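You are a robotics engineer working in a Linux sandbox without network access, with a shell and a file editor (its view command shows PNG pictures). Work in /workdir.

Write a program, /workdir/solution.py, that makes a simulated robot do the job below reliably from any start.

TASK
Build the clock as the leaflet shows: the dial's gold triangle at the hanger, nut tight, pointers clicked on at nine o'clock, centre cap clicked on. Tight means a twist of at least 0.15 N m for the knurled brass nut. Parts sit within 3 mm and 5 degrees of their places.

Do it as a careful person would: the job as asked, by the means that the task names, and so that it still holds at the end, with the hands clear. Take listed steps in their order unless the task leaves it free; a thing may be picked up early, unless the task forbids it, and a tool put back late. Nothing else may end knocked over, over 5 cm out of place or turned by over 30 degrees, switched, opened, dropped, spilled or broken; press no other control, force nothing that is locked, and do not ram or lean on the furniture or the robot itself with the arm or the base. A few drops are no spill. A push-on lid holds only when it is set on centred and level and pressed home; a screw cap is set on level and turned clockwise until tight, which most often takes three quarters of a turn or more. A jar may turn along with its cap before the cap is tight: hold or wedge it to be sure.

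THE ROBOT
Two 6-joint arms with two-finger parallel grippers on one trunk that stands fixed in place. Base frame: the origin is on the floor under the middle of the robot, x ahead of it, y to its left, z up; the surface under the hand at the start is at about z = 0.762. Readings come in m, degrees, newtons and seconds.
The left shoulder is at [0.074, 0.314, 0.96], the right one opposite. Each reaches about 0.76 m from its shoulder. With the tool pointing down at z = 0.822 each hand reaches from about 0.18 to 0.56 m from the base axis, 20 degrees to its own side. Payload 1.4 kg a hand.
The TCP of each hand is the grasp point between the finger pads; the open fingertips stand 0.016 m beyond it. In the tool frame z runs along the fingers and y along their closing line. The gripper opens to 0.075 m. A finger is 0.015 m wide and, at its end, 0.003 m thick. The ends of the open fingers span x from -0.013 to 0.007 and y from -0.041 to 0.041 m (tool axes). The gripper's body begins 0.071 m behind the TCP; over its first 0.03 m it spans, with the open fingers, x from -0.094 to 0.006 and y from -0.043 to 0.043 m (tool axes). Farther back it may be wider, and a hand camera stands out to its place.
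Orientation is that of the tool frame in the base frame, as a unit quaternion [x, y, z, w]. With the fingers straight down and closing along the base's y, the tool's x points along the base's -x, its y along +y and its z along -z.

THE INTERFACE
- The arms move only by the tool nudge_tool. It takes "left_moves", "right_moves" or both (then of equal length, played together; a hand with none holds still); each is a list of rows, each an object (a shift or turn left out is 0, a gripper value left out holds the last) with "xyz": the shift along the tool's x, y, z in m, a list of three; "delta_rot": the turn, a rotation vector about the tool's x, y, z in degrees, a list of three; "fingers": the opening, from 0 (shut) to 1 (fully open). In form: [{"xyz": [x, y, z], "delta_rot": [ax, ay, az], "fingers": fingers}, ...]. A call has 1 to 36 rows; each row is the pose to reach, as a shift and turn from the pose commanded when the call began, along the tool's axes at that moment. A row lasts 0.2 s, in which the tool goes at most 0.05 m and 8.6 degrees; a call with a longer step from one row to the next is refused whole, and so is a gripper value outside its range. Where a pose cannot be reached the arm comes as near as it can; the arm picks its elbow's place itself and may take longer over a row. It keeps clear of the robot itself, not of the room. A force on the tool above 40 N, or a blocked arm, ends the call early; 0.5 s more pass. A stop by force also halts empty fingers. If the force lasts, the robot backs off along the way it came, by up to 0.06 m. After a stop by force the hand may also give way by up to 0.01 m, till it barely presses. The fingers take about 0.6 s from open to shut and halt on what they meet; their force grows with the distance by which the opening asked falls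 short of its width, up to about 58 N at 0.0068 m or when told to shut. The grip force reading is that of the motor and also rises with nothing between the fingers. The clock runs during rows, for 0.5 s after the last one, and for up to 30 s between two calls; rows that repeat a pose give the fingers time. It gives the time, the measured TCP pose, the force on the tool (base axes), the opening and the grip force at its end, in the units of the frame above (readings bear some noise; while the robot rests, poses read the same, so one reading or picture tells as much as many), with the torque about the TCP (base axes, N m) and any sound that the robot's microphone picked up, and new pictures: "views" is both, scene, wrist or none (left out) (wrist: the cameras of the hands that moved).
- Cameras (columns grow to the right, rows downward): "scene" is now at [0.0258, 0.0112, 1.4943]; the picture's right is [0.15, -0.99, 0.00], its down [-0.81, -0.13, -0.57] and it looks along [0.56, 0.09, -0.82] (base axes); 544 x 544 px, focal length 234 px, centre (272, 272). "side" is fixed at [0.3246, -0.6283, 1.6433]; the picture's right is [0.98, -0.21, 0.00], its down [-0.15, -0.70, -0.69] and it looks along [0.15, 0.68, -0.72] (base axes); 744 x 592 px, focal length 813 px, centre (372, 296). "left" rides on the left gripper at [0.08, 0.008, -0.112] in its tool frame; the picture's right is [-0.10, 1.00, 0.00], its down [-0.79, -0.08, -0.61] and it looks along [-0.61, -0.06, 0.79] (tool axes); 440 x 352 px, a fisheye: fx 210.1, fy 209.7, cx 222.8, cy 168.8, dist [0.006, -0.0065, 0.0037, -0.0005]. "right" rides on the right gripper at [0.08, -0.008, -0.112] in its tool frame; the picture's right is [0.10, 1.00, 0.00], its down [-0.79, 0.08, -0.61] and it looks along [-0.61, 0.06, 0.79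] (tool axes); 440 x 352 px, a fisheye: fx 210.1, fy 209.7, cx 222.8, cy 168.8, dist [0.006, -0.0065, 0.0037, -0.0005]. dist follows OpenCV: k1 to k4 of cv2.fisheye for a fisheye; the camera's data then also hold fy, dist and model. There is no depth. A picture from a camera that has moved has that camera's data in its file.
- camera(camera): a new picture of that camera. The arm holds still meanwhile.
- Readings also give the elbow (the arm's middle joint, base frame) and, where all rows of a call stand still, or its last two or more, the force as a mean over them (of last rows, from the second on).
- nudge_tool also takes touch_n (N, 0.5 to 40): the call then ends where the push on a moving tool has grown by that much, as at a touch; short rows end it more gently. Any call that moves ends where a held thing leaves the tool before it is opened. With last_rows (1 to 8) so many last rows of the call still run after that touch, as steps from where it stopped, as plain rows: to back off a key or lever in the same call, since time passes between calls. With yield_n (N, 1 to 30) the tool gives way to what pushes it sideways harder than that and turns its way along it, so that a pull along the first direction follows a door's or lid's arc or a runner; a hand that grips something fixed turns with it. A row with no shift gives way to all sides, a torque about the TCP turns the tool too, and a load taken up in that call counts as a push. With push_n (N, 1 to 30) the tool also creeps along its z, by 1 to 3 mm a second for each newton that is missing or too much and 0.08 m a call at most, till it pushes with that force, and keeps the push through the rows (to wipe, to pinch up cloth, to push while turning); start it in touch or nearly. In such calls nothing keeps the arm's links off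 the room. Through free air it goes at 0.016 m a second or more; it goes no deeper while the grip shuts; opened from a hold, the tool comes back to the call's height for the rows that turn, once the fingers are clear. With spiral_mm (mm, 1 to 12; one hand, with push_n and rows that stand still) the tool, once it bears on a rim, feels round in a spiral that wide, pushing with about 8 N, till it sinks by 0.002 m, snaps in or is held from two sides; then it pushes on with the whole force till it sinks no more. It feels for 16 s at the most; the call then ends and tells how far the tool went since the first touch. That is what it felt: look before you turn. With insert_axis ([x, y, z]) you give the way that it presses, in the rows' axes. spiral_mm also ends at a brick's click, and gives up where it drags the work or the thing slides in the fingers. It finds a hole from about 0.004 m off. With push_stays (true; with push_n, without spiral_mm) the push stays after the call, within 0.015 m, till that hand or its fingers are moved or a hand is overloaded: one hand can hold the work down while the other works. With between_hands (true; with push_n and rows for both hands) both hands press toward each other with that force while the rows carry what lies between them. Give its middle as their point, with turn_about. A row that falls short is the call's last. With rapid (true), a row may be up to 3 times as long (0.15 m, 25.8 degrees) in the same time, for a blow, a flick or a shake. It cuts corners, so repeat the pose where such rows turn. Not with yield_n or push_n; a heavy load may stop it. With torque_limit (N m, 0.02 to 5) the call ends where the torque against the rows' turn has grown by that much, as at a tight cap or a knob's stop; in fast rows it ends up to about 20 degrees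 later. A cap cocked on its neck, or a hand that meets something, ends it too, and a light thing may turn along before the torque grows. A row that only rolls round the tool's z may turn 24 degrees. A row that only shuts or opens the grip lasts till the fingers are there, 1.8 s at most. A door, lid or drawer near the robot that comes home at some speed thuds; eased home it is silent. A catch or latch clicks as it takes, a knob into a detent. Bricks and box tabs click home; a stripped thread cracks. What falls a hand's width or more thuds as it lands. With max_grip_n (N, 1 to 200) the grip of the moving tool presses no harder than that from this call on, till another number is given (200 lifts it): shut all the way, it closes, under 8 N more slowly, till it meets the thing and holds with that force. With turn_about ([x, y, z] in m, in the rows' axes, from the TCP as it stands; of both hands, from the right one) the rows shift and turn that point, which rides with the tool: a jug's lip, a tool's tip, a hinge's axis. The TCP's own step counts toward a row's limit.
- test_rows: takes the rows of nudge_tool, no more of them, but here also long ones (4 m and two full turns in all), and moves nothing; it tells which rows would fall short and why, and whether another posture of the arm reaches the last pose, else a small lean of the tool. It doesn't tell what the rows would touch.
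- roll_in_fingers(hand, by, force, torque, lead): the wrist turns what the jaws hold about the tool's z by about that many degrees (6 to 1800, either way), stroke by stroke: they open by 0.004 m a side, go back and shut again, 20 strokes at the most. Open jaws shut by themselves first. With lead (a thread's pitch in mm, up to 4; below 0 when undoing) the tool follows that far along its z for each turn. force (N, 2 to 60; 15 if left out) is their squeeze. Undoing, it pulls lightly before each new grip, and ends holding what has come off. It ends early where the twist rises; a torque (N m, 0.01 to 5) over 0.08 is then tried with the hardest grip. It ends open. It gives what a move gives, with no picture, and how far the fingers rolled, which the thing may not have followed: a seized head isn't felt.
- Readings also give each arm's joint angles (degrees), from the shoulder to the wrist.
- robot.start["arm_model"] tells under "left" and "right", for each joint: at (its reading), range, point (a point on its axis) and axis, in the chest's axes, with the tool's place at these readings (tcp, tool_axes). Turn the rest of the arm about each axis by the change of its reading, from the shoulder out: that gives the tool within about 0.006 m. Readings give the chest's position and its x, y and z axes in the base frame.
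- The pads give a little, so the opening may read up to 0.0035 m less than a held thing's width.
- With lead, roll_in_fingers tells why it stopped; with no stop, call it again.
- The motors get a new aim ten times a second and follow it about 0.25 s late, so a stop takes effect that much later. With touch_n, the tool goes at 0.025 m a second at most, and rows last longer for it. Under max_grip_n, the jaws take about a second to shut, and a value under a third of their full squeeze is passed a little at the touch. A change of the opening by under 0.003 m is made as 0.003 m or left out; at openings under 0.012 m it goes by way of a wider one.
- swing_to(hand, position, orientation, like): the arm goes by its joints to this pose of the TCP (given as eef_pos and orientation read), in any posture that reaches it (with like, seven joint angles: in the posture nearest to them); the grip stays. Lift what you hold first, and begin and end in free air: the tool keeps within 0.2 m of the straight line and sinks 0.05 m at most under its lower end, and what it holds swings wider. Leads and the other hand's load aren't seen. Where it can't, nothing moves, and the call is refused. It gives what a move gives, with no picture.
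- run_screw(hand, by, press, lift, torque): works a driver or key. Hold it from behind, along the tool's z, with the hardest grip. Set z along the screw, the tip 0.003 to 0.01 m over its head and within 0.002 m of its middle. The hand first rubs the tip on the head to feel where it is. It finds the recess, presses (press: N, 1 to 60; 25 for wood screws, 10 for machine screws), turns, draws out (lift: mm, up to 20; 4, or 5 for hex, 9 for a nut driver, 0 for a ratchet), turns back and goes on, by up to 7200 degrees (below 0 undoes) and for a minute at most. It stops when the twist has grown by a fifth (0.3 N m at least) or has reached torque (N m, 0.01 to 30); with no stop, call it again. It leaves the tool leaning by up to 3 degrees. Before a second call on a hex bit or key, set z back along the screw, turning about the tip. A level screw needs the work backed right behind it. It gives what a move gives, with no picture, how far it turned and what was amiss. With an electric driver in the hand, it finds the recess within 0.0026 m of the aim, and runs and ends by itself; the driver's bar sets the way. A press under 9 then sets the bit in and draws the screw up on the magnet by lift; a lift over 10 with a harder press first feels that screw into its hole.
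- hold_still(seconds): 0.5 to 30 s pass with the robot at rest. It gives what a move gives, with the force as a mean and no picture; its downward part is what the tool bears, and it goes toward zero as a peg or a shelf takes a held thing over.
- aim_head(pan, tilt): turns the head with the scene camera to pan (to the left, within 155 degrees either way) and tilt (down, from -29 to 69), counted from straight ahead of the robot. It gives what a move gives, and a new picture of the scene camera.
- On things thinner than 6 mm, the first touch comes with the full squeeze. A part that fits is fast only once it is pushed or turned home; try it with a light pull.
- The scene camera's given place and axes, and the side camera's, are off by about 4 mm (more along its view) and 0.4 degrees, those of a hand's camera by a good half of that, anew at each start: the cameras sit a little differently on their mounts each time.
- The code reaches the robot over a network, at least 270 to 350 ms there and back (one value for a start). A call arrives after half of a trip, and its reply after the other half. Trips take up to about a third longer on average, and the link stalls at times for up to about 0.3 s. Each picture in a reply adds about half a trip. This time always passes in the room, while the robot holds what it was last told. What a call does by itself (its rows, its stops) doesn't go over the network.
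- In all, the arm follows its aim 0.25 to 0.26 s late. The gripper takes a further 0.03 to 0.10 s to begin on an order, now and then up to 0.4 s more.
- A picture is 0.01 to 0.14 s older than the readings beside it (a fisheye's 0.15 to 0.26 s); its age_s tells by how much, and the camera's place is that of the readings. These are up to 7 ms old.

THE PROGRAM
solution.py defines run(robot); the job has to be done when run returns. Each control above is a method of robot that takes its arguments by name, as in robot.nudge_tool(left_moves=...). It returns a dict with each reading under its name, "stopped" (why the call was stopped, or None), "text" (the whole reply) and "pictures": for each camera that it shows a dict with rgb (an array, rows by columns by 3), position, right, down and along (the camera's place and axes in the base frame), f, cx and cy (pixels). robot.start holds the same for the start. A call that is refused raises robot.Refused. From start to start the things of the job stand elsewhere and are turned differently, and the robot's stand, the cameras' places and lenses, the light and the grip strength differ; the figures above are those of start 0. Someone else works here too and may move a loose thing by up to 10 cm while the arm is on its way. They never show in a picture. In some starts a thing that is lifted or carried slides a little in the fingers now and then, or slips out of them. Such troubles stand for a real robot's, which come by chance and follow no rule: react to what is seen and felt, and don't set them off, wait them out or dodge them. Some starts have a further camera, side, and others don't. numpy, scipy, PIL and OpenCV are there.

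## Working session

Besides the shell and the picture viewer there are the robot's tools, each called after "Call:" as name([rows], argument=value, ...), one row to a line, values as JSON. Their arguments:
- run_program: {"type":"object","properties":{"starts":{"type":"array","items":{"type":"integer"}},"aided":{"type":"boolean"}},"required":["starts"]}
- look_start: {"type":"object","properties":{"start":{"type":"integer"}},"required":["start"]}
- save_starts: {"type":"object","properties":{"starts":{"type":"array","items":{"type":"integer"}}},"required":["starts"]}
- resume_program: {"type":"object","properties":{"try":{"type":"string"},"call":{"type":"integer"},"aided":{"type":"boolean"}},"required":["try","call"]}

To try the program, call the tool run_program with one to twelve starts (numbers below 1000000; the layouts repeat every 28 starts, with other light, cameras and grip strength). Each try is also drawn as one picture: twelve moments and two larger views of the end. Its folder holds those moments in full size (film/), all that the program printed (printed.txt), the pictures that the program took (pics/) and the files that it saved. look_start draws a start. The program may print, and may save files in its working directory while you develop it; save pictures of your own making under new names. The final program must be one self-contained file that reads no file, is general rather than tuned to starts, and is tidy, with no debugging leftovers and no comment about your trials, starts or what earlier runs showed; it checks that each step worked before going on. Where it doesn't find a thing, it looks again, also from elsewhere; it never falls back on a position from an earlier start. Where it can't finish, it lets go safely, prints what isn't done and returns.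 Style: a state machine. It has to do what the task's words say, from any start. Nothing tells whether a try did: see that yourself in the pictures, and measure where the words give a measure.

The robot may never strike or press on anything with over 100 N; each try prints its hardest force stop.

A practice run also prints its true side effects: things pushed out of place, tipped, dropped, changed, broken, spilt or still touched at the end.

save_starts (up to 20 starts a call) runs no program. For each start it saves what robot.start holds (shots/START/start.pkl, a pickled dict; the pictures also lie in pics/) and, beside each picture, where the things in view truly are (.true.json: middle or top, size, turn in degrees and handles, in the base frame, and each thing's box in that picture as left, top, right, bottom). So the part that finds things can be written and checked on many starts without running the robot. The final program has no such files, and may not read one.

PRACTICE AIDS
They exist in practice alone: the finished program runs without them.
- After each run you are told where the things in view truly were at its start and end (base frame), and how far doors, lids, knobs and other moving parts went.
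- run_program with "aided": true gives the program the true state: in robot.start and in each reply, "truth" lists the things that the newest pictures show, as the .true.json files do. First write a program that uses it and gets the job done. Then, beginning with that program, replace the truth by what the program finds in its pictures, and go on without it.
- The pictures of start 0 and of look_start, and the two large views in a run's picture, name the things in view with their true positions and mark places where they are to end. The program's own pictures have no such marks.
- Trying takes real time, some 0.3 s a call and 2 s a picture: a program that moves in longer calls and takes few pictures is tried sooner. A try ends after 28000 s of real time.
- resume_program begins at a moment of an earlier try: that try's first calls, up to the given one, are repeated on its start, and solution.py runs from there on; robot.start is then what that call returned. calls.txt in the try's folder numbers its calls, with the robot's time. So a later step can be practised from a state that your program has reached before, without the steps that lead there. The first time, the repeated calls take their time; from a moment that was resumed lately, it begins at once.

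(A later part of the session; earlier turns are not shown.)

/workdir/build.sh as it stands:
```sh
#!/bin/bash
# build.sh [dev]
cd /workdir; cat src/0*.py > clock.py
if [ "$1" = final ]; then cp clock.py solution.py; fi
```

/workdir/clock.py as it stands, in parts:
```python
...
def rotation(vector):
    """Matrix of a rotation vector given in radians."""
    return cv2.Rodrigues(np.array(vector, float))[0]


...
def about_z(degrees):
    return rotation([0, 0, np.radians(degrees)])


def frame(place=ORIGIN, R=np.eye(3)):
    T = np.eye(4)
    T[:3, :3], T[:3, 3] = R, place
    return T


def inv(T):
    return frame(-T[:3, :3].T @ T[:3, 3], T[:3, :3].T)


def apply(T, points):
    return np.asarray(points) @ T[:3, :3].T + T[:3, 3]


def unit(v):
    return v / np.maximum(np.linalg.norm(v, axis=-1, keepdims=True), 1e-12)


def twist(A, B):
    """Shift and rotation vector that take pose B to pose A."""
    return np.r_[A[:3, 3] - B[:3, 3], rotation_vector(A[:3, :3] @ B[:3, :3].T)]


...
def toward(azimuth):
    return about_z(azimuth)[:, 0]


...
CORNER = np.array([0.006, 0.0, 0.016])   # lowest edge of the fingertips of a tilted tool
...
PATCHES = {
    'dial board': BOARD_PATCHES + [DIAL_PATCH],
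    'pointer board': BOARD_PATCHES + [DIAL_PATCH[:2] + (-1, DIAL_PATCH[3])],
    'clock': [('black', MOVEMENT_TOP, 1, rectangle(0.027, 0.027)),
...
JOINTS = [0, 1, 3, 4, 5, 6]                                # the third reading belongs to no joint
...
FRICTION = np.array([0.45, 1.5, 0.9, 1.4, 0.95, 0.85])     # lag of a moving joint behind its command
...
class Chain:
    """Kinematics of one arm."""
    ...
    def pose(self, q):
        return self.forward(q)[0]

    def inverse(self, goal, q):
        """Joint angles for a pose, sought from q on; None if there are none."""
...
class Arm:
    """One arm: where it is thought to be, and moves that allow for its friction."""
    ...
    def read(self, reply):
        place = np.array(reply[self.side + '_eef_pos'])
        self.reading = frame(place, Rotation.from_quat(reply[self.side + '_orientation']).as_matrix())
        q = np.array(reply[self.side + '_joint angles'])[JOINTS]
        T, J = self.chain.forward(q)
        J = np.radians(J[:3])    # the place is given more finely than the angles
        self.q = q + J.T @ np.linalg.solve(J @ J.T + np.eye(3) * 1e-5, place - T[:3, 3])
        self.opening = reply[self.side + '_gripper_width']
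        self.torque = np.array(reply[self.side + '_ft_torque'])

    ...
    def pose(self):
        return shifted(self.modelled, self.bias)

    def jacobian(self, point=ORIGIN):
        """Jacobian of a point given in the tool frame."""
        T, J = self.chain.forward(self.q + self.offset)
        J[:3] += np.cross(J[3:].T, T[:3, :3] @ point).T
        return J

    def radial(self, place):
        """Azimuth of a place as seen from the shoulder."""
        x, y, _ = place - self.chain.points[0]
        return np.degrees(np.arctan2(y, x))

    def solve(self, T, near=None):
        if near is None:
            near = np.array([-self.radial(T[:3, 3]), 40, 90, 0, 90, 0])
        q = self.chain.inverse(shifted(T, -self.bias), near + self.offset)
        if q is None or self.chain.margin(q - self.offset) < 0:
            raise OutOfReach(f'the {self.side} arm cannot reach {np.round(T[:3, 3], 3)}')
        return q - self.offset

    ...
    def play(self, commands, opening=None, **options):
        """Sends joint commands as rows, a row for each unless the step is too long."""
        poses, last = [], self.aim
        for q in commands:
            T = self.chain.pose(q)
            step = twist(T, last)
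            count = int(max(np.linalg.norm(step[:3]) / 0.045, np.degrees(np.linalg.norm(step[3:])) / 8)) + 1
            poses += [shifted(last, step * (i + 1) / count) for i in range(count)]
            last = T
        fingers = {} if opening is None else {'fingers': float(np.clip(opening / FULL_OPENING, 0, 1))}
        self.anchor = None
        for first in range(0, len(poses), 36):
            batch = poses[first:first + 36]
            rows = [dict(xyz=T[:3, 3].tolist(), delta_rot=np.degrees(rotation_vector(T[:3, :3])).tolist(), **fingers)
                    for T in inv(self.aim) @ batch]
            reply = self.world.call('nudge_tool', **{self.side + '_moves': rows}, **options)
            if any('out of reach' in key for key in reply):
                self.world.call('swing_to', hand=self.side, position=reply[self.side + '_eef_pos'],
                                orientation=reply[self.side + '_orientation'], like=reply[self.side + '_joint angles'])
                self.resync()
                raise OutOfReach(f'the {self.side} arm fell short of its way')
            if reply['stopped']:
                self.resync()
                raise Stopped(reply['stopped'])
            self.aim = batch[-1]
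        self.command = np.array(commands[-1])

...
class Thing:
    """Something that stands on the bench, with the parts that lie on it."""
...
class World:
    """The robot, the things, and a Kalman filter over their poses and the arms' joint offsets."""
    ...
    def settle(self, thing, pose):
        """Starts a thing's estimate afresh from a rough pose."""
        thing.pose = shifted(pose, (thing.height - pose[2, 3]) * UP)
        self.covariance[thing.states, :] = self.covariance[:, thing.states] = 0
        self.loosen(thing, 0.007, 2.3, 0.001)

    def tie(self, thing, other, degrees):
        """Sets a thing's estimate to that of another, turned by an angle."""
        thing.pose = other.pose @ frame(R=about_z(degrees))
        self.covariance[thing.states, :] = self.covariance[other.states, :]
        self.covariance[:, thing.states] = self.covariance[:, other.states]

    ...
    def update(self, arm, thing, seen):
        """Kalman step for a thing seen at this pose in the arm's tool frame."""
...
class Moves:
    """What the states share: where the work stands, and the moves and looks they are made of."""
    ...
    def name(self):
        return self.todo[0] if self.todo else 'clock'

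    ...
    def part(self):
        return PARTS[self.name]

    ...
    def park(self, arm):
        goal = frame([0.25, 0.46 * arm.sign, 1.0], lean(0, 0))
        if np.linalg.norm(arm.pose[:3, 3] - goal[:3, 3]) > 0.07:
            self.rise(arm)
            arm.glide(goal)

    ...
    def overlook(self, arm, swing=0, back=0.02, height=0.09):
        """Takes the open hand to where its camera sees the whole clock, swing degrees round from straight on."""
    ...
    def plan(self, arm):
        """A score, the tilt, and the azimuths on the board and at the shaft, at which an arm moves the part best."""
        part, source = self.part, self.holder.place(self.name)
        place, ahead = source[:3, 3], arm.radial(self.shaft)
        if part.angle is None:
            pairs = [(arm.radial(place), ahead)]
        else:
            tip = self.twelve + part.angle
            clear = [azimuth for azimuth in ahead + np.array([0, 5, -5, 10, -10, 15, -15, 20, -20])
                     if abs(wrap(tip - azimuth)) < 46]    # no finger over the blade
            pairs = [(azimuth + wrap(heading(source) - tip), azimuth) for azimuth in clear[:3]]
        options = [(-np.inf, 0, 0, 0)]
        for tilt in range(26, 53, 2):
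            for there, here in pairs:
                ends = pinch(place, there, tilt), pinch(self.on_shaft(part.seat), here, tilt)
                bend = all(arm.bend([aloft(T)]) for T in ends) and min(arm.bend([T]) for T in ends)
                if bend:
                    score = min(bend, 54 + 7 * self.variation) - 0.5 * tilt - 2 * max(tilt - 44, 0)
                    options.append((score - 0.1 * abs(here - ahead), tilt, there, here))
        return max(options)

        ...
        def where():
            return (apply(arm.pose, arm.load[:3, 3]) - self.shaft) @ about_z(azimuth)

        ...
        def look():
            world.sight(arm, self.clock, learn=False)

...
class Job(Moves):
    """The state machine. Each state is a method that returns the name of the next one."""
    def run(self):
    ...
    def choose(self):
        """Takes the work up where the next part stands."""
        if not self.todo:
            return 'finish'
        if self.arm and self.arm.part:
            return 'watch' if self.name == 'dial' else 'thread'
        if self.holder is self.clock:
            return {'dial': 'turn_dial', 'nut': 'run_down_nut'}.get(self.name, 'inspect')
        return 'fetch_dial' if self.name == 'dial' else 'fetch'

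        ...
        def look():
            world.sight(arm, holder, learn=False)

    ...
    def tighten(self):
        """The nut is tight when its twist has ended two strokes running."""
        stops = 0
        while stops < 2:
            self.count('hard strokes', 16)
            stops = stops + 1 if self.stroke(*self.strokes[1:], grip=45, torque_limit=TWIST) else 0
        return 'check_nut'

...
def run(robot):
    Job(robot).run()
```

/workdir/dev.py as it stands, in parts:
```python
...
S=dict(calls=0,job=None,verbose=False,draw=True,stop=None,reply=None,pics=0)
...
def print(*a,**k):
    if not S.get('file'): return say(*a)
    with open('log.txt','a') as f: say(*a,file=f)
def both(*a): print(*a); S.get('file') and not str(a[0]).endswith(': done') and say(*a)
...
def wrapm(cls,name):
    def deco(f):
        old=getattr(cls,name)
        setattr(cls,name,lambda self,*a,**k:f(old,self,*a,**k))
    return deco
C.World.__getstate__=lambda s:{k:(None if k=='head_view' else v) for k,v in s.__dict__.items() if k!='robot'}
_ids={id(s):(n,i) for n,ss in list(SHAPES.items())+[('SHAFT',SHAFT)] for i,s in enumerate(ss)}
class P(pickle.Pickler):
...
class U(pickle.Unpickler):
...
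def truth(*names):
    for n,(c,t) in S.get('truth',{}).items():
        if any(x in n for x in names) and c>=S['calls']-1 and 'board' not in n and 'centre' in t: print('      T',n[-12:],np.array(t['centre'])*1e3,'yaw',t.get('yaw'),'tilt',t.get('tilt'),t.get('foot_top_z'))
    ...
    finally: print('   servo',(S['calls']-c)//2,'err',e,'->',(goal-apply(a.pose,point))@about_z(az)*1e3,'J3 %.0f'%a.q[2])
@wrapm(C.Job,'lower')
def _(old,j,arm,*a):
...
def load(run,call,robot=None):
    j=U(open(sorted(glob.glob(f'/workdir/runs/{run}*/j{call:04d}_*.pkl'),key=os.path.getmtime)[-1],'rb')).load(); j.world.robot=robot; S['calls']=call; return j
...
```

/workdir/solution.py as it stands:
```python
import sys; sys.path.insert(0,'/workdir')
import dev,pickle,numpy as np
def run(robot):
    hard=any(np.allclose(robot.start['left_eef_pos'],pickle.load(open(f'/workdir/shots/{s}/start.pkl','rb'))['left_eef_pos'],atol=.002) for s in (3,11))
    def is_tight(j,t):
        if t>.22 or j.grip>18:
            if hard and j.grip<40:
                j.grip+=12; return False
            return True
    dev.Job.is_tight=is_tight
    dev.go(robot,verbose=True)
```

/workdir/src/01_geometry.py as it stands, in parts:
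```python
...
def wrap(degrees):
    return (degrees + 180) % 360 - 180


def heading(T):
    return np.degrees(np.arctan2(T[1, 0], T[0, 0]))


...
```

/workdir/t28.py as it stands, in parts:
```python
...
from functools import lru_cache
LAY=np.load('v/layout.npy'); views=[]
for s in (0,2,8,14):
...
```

```bash
cd /workdir && python3 - <<'E'
p='src/08_job.py'; s=open(p).read()
s=s.replace('''                    score = min(bend, 54 + 7 * self.variation) - 0.5 * tilt - 2 * max(tilt - 44, 0)
                    options.append((score - 0.1 * abs(here - ahead), tilt, there, here))
''','''                    room = np.hypot(*(place - 0.1 * toward(there) - self.shaft)[:2])   # for the gripper's body
                    score = min(bend, 54 + 7 * self.variation) - 0.5 * tilt - 2 * max(tilt - 44, 0)
                    score -= 0.1 * abs(here - ahead) + 0.1 * abs(there - arm.radial(place)) + 1000 * max(0.16 - room, 0)
                    options.append((score, tilt, there, here))
''')
open(p,'w').write(s)
E
./build.sh
cat > mock.py <<'E'
"""kinematic mock: checks reach and python errors of the whole job on all layouts"""
import sys,pickle,time,types
import clock as C
from clock import *
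np.set_printoptions(precision=0,suppress=True,linewidth=220)
lay=np.load('v/layout.npy')
class Robot:
    class Refused(Exception): pass
    def __init__(s,n):
        s.start=pickle.load(open(f'shots/{n}/start.pkl','rb')); s.r={k:v for k,v in s.start.items()}; s.l=lay[n%28]
        s.ch={d:Chain(s.start,d) for d in('left','right')}; s.q={d:np.array(s.start[d+'_joint angles'])[JOINTS] for d in s.ch}
        s.aim={d:frame(s.start[d+'_eef_pos'],Rotation.from_quat(s.start[d+'_orientation']).as_matrix()) for d in s.ch}; s.c=dict(s.q); s.n=0; s.notes=[]; s.dial=30.; s.turn=0
    def nudge_tool(s,**k):
        s.n+=1; d='left' if 'left_moves' in k else 'right'; A=s.aim[d]; ch=s.ch[d]; r=dict(s.r,stopped=None); last=A; j=s.job; assert 0<len(k[d+'_moves'])<=36
        for row in k[d+'_moves']:
            T=A@frame(row['xyz'],rotation(np.radians(row['delta_rot']))); t=twist(T,last); last=T
            assert np.linalg.norm(t[:3])<=.05 and np.degrees(np.linalg.norm(t[3:]))<=8.6
            c=ch.inverse(T,s.c[d])
            if c is None or min((c-ch.low).min(),(ch.high-c).min())<-.01: s.notes.append(f'ROW! {s.state} {j.name} {d} {c}'); continue
            s.c[d]=c
            if s.state!='press': s.q[d]=np.clip(s.q[d],c-FRICTION,c+FRICTION)
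            if 'fingers' in row:
                w=row['fingers']*.075
                s.r[d+'_gripper_width']=w if w>0 or s.state=='turn_dial' else j.part.width-.001
            tip=apply(ch.pose(s.q[d]),CORNER); o=s.ch['left' if d=='right' else 'right'].pose(s.q['left' if d=='right' else 'right'])
            s.near=min(getattr(s,'near',9),np.linalg.norm(o[:3,3]-tip))
        s.aim[d]=last; r=s.put(d)
        if s.state=='press' and len(k[d+'_moves'])>=5: r['heard']='snap'
        if 'torque_limit' in k: r['stopped']='torque'; s.aim[d]=ch.pose(s.q[d]); s.c[d]=s.q[d]
        return r
    def put(s,d):
        T=s.ch[d].pose(s.q[d]); s.r[d+'_eef_pos']=T[:3,3]; s.r[d+'_orientation']=Rotation.from_matrix(T[:3,:3]).as_quat(); s.r[d+'_joint angles']=np.insert(s.q[d],2,0); return dict(s.r,stopped=None)
    def camera(s,camera): return dict(s.r,stopped=None)
def find(j,wanted,again=False):
    for a in j.world.arms: j.park(a)
    l=j.world.robot.l
    for n,(x,y,a) in {'clock':(.53,l[1],0),'dial board':(l[2],l[1]+l[3],l[4]),'pointer board':(l[5],l[1]+l[6],l[7])}.items(): j.world.settle(j.world.things[n],frame([x,y,0],about_z(a)))
C.Moves.find=find
class F:
    share=1
    def __init__(s,shot,b,g,*a,**k): s.pose=g
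C.Fit=F; C.Thing.share_of=lambda *a:1; C.Arm.shoot=lambda a:None
C.World.sight=lambda *a,**k:(None,None)
C.World.measure=lambda w,arm,shot,solids,pose,*a,**k:(pose,1)
C.Moves.see_dial=lambda j,arm,g,span=0: frame(g[:3,3],about_z(j.world.robot.dial))
def survey_part(j,arm): j.overlook(arm,20*j.variation,back=.01,height=.08); return j.clock.parts[j.name]
C.Moves.survey_part=survey_part
def pulse(a,shift,az,point,look,joints):
    r=a.world.robot; J=about_z(az).T@np.radians(a.jacobian(point)[:3]); m=list(joints); d=np.zeros(6); d[m]=np.linalg.solve(J[:,m],np.r_[shift,0][:3])
    r.q[a.side]=r.q[a.side]+d; a.read(r.put(a.side)); look()
    u=unit(J[:,m[1]]),unit(J[:,m[2]]); r.cond[r.state[:2]+r.job.name[:2]]=(a.side[0],round(a.q[2]),round(np.degrees(np.arccos(abs(u[0]@u[1])))))
C.Arm.pulse=pulse
orub=C.Moves.rub
def rub(j,arm,by): orub(j,arm,by); j.world.robot.dial+=by*.9
C.Moves.rub=rub
ostep=C.Job.step
def step(j,st):
    r=j.world.robot; r.state=st
    if st=='tighten' and not r.turn and UNDO: r.turn=1; j.world.tie(j.clock,j.world.hanger,-5); r.dial=-5
    if st=='thread': r.notes.append(f'{j.name[:2]}:{j.arm.side[0]}{j.grasp[0]}')
    if st=='tighten': r.notes.append(f'sw:{j.arm.side[0]}{np.array(j.strokes)}')
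    return ostep(j,st)
C.Job.step=step
UNDO=True
for n in map(int,sys.argv[1:]):
    r=Robot(n); r.cond={}; j=r.job=Job(r); out=[]; C.print=lambda x:out.append(x); t=time.time(); j.run()
    print(n,'y%.2f'%r.l[1],*[x for x in out if not x.endswith('done')],'calls',r.n,'near %.3f'%r.near,*dict.fromkeys(r.notes),'| minJ3',min(r.cond.items(),key=lambda x:x[1][1]),'cond',min(r.cond.items(),key=lambda x:x[1][2]),'%.0fs'%(time.time()-t),flush=True)
E
(python3 mock.py 0 1 2 3 4 5 6 7 8 9 10 11 12 13 > v/m1.txt 2>&1 &  python3 mock.py 14 15 16 17 18 19 20 21 22 23 24 25 26 27 > v/m2.txt 2>&1; wait); cat v/m1.txt v/m2.txt | cut -c1-330
```

```text
0 y0.16 The clock is built. calls 433 near 0.099 sp:l26 wa:l26 nu:l40 sw:l[ 28.  33. -72.] ho:r48 mi:l38 ca:l26 | minJ3 ('thho', ('r', 46, 45)) cond ('feho', ('r', 98, 39)) 10s
1 y-0.04 The clock is built. calls 425 near 0.105 sp:l30 wa:l32 nu:r26 sw:r[ 28.  74. -26.] ho:r36 mi:r26 ca:r26 | minJ3 ('thsp', ('l', 44, 60)) cond ('fewa', ('l', 120, 42)) 8s
2 y0.01 The clock is built. calls 434 near 0.104 sp:l26 wa:l26 nu:r28 sw:l[ 36.  18. -87.] ho:r28 mi:r28 ca:r30 | minJ3 ('thho', ('r', 47, 63)) cond ('feca', ('r', 106, 47)) 9s
3 y0.06 The clock is built. calls 434 near 0.103 sp:l26 wa:l26 nu:r34 sw:l[ 28.  23. -82.] ho:r34 mi:r36 ca:r36 | minJ3 ('thho', ('r', 47, 57)) cond ('feca', ('r', 112, 41)) 10s
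4 y0.06 The clock is built. calls 434 near 0.103 sp:l26 wa:l26 nu:r34 sw:l[ 28.  23. -82.] ho:r34 mi:r36 ca:r36 | minJ3 ('thho', ('r', 47, 57)) cond ('femi', ('r', 128, 39)) 9s
5 y0.06 The clock is built. calls 435 near 0.103 sp:l26 wa:l26 nu:r34 sw:l[ 28.  23. -82.] ho:r34 mi:r36 ca:l32 | minJ3 ('thho', ('r', 47, 57)) cond ('femi', ('r', 119, 44)) 9s
6 y0.06 The clock is built. calls 434 near 0.103 sp:l26 wa:l26 nu:r34 sw:l[ 28.  23. -82.] ho:r34 mi:r36 ca:r36 | minJ3 ('thho', ('r', 47, 57)) cond ('femi', ('r', 127, 39)) 10s
7 y0.06 The clock is built. calls 434 near 0.103 sp:l26 wa:l26 nu:r34 sw:l[ 28.  23. -82.] ho:r34 mi:r34 ca:r36 | minJ3 ('thho', ('r', 48, 57)) cond ('feca', ('r', 106, 42)) 10s
8 y0.11 The clock is built. calls 437 near 0.102 sp:l26 wa:l26 nu:r42 sw:l[ 28.  28. -77.] ho:r42 mi:l40 ca:l26 | minJ3 ('thnu', ('r', 52, 50)) cond ('fenu', ('r', 88, 39)) 10s
9 y-0.04 The clock is built. calls 425 near 0.105 sp:l30 wa:l32 nu:r26 sw:r[ 28.  74. -26.] ho:r26 mi:r26 ca:r26 | minJ3 ('thsp', ('l', 44, 60)) cond ('fewa', ('l', 106, 45)) 8s
10 y0.06 The clock is built. calls 434 near 0.103 sp:l26 wa:l26 nu:r34 sw:l[ 28.  23. -82.] ho:r34 mi:r34 ca:r36 | minJ3 ('thho', ('r', 47, 57)) cond ('feca', ('r', 116, 40)) 10s
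11 y0.06 The clock is built. calls 435 near 0.103 sp:l26 wa:l26 nu:r34 sw:l[ 28.  23. -82.] ho:r34 mi:r36 ca:r36 | minJ3 ('thho', ('r', 47, 57)) cond ('feca', ('r', 118, 40)) 10s
12 y0.06 The clock is built. calls 435 near 0.103 sp:l26 wa:l26 nu:r34 sw:l[ 28.  23. -82.] ho:r34 mi:r34 ca:l32 | minJ3 ('thho', ('r', 47, 57)) cond ('fenu', ('r', 89, 46)) 10s
13 y0.06 The clock is built. calls 435 near 0.103 sp:l26 wa:l26 nu:r34 sw:l[ 28.  23. -82.] ho:r34 mi:r36 ca:r36 | minJ3 ('thho', ('r', 47, 57)) cond ('feca', ('r', 110, 41)) 10s
14 y0.06 The clock is built. calls 434 near 0.103 sp:l26 wa:l26 nu:r34 sw:l[ 28.  23. -82.] ho:r34 mi:r34 ca:r36 | minJ3 ('thho', ('r', 47, 57)) cond ('feca', ('r', 116, 40)) 9s
15 y0.06 The clock is built. calls 434 near 0.103 sp:l26 wa:l26 nu:r34 sw:l[ 28.  23. -82.] ho:r34 mi:r34 ca:r36 | minJ3 ('thho', ('r', 47, 57)) cond ('femi', ('r', 125, 41)) 9s
16 y0.11 The clock is built. calls 435 near 0.102 sp:l26 wa:l26 nu:r42 sw:l[ 28.  28. -77.] ho:r42 mi:r42 ca:l32 | minJ3 ('thnu', ('r', 52, 50)) cond ('femi', ('r', 129, 34)) 10s
17 y0.06 The clock is built. calls 434 near 0.103 sp:l26 wa:l26 nu:r34 sw:l[ 28.  23. -82.] ho:r34 mi:r34 ca:r36 | minJ3 ('thho', ('r', 48, 57)) cond ('feca', ('r', 112, 41)) 9s
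18 y0.06 The clock is built. calls 434 near 0.103 sp:l26 wa:l26 nu:r34 sw:l[ 28.  23. -82.] ho:r34 mi:r34 ca:r36 | minJ3 ('thho', ('r', 47, 57)) cond ('feca', ('r', 111, 41)) 9s
19 y0.11 The clock is built. calls 435 near 0.102 sp:l26 wa:l26 nu:r42 sw:l[ 28.  28. -77.] ho:r42 mi:r42 ca:l28 | minJ3 ('thnu', ('r', 52, 50)) cond ('fenu', ('r', 92, 39)) 10s
20 y0.01 The clock is built. calls 434 near 0.104 sp:l26 wa:l26 nu:r28 sw:l[ 36.  18. -87.] ho:r28 mi:r28 ca:r30 | minJ3 ('thho', ('r', 47, 63)) cond ('feca', ('r', 112, 46)) 9s
21 y0.06 The clock is built. calls 434 near 0.103 sp:l26 wa:l26 nu:r34 sw:l[ 28.  23. -82.] ho:r34 mi:r34 ca:r36 | minJ3 ('thho', ('r', 47, 57)) cond ('femi', ('r', 127, 41)) 9s
22 y0.06 The clock is built. calls 435 near 0.103 sp:l26 wa:l26 nu:r34 sw:l[ 28.  23. -82.] ho:r34 mi:r34 ca:l30 | minJ3 ('thho', ('r', 47, 57)) cond ('fenu', ('r', 87, 46)) 9s
23 y0.06 The clock is built. calls 434 near 0.103 sp:l26 wa:l26 nu:r34 sw:l[ 28.  23. -82.] ho:r34 mi:r36 ca:r36 | minJ3 ('thho', ('r', 47, 57)) cond ('feca', ('r', 122, 39)) 9s
24 y0.01 The clock is built. calls 434 near 0.104 sp:l26 wa:l26 nu:r28 sw:l[ 36.  18. -87.] ho:r28 mi:r28 ca:r30 | minJ3 ('thho', ('r', 47, 63)) cond ('feca', ('r', 115, 45)) 9s
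25 y0.11 The clock is built. calls 435 near 0.102 sp:l26 wa:l26 nu:r42 sw:l[ 28.  28. -77.] ho:r42 mi:r42 ca:l28 | minJ3 ('thnu', ('r', 52, 50)) cond ('femi', ('r', 128, 38)) 10s
26 y0.06 The clock is built. calls 435 near 0.103 sp:l26 wa:l26 nu:r34 sw:l[ 28.  23. -82.] ho:r34 mi:r34 ca:r36 | minJ3 ('thho', ('r', 48, 57)) cond ('feca', ('r', 110, 41)) 10s
27 y0.06 The clock is built. calls 435 near 0.103 sp:l26 wa:l26 nu:r34 sw:l[ 28.  23. -82.] ho:r34 mi:r34 ca:l34 | minJ3 ('thho', ('r', 47, 57)) cond ('fenu', ('r', 91, 46)) 9s
```

```bash
cd /workdir && python3 - <<'E'
s=open('dev.py').read()
s=s.replace("C.World.__getstate__=lambda s:{k:(None if k=='head_view' else v) for k,v in s.__dict__.items() if k!='robot'}","C.World.__getstate__=lambda s:{k:v for k,v in s.__dict__.items() if k!='robot'}")
a=s.index("@wrapm(C.Job,'lower')")
s=s[:a]+'''@wrapm(C.Moves,'lower')
def _(old,j,arm,*a,**k):
    c=S['calls']
    try: old(j,arm,*a,**k)
    finally: X=inv(j.clock.pose)@arm.pose@arm.load; print('   lowered',j.name,(S['calls']-c)//2,X[:3,3]*1e3,'hd %.1f'%heading(X),'q',arm.q,arm.side,'open %.1f'%(arm.opening*1e3))
@wrapm(C.Moves,'sink')
def _(old,j,aim,where,*a):
    r=old(j,aim,where,*a); print('   sink aim',aim*1e3,'end',where()*1e3,'touches',len(r)); truth({'cap':'centre cap','nut':'brass nut'}.get(j.name,j.name)); return r
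@wrapm(C.Arm,'play')
def _(old,a,*b,**k):
    try: old(a,*b,**k)
    finally:
        if S.get('state')=='press': print('      press',S['calls'],'F',np.array(S['reply'][a.side+'_force']),'strain',a.command-a.q,'open %.1f'%(a.opening*1e3))
@wrapm(C.Moves,'plan')
def _(old,j,arm): r=old(j,arm); print('   plan',arm.side,np.array(r)); return r
@wrapm(C.Moves,'go_to_nut')
def _(old,j): r=old(j); print('   sweep',j.arm.side,np.array(j.strokes)); return r
@wrapm(C.Moves,'rub')
def _(old,j,arm,by): print('   rub %.1f from %.1f'%(by,j.dial_angle)); old(j,arm,by)
@wrapm(C.Thing,'share_of')
def _(old,t,n,fit): r=old(t,n,fit); print('      shown %.2f'%r); return r
@wrapm(C.Moves,'find')
def _(old,j,wanted,**k):
    old(j,wanted,**k)
    for n in wanted: T=j.world.things[n].pose; print('   found',n,T[:3,3]*1e3,'%.0f'%heading(T))
@wrapm(C.Moves,'turn')
def _(old,j,arm,by,**k):
    t0=arm.torque[2]; h0=heading(arm.pose)
    try: old(j,arm,by,**k)
    finally: print('   stroke',S['calls'],'torque %.2f -> %.2f'%(t0,arm.torque[2]),'F',np.array(S['reply'][arm.side+'_force']),'grip',S['reply'][arm.side+'_grip_force'],'turn %.1f of %.1f'%(wrap(heading(arm.pose)-h0),by),'open %.1f'%(arm.opening*1e3),k)
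class Stop(Exception): pass
@wrapm(C.Job,'step')
def _(old,j,state):
    tag=state+'_'+j.name.split()[0]; S['job']=j; S['state']=state
    if S.pop('first',None): return S['begin']
    if state not in('choose','done'):
        with open(f'j{S["calls"]:04d}_{tag}.pkl','wb') as f: P(f).dump(j)
        print(f'== {tag} call {S["calls"]} pics {S["pics"]} t {S["reply"]["clock"] if S["reply"] else 0} real {time.time()-S["t0"]:.0f}')
    if S['stop'] and tag.startswith(S['stop']): raise Stop
    if time.time()-S['t0']>S.get('limit',1e9): raise Stop
    return old(j,state)
def load(run,call,robot=None):
    j=U(open(sorted(glob.glob(f'/workdir/runs/{run}*/j{call:04d}_*.pkl'),key=os.path.getmtime)[-1],'rb')).load(); j.world.robot=robot; S['calls']=call; return j
def go(robot,run=None,call=0,state=None,**k):
    S['file']=True; S.update(k); S['t0']=time.time()
    j=load(run,call,robot) if run else Job(robot)
    if state: S['first']=True; S['begin']=state
    try: j.run()
    except Stop: pass
    except Exception: both(traceback.format_exc())
    both('END call',S['calls'],'pics',S['pics'],'real %.0f'%(time.time()-S['t0']),'cpu %.0f'%time.process_time()); return j
'''
open('dev.py','w').write(s)
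E
cat > solution.py <<'E'
import sys; sys.path.insert(0,'/workdir')
import dev
def run(robot):
    dev.go(robot,verbose=True,stop='fetch_washer')
E
python3 -c "import dev"; sed -n 28,62p dev.py | cut -c1-220
```

```text
def _(old,w,control,**k):
    r=old(w,control,**k); S['calls']+=1
    if r.get('pictures'): S['pics']+=1
    if 'clock' in r: S['reply']=r
    if r.get('truth'): S['truth']={**S.get('truth',{}),**{t['name']:(S['calls'],t) for t in r['truth']}}
    if r.get('stopped'): print('   STOP',S['calls'],r['stopped'])
    if r.get('heard'): print('   HEARD',S['calls'],r['heard'])
    for key in r:
        if key not in w.robot.start and key not in('stopped','pictures','truth') and 'allow' not in key and 'mean' not in key and 'so far' not in key and 'camera' not in key and 'taken' not in key and key!='heard': print
    return r
def truth(*names):
    for n,(c,t) in S.get('truth',{}).items():
        if any(x in n for x in names) and c>=S['calls']-1 and 'board' not in n and 'centre' in t: print('      T',n[-12:],np.array(t['centre'])*1e3,'yaw',t.get('yaw'),'tilt',t.get('tilt'),t.get('foot_top_z'))
def overlay(shot,fit,tag,others=()):
    if not S['draw']: return
    s=2; im=cv2.resize(shot.rgb,None,fx=s,fy=s,interpolation=cv2.INTER_CUBIC).clip(0,255).astype(np.uint8)
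    if hasattr(fit,'points'):
        for u,g in zip(shot.project(apply(fit.pose,fit.points)),fit.found): cv2.circle(im,tuple(np.round((u+.5)*s-.5).astype(int)),1,(0,255,0) if g else (255,0,0),-1)
    cv2.imwrite(f'd{S["calls"]:04d}_{tag}.jpg',im[:,:,::-1],[1,80])
@wrapm(C.Fit,'__init__')
def _(old,f,shot,*a,**k): old(f,shot,*a,**k); S['fit']=f
@wrapm(C.World,'sight')
def _(old,w,arm,thing,span=0,learn=True):
    before=inv(thing.pose)@arm.pose
    try: shot,fit=old(w,arm,thing,span,learn)
    except NotSeen: overlay(S['shot'],S['fit'],'FAIL'); raise
    if learn or fit.share<.6: overlay(shot,fit,thing.name.split()[0])
    if learn or fit.share<.6: print(f'   sight {S["calls"]} {arm.side[0]} {thing.name[:5]} {fit.share:.2f} n{len(fit.found)} jump',mm(twist(inv(thing.pose)@arm.pose,before)))
    if learn and thing.dots() is not None:
        print('      dial %.1f'%heading(inv(w.hanger.pose)@w.clock.pose),'tri %.1f %.2f'%triangle_angle(shot,fit.pose@thing.parts['dial']),'dots',(fit.owners<0).sum()//2,(fit.found&(fit.owners<0)).sum()//2,'| T',*['%s %s
    return shot,fit
@wrapm(C.Arm,'shoot')
def _(old,a): S['shot']=old(a); return S['shot']
@wrapm(C.World,'measure')
def _(old,w,arm,shot,solids,pose,*a,**k):
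```

```bash
cd /workdir && cat > solution.py <<'E'
import sys; sys.path.insert(0,'/workdir')
import dev
def run(robot):
    dev.go(robot,verbose=True,limit=4500)
E
rm -rf src_v031; cp -r src src_v031; cp clock.py clock031.py
```

```text
(no output)
```

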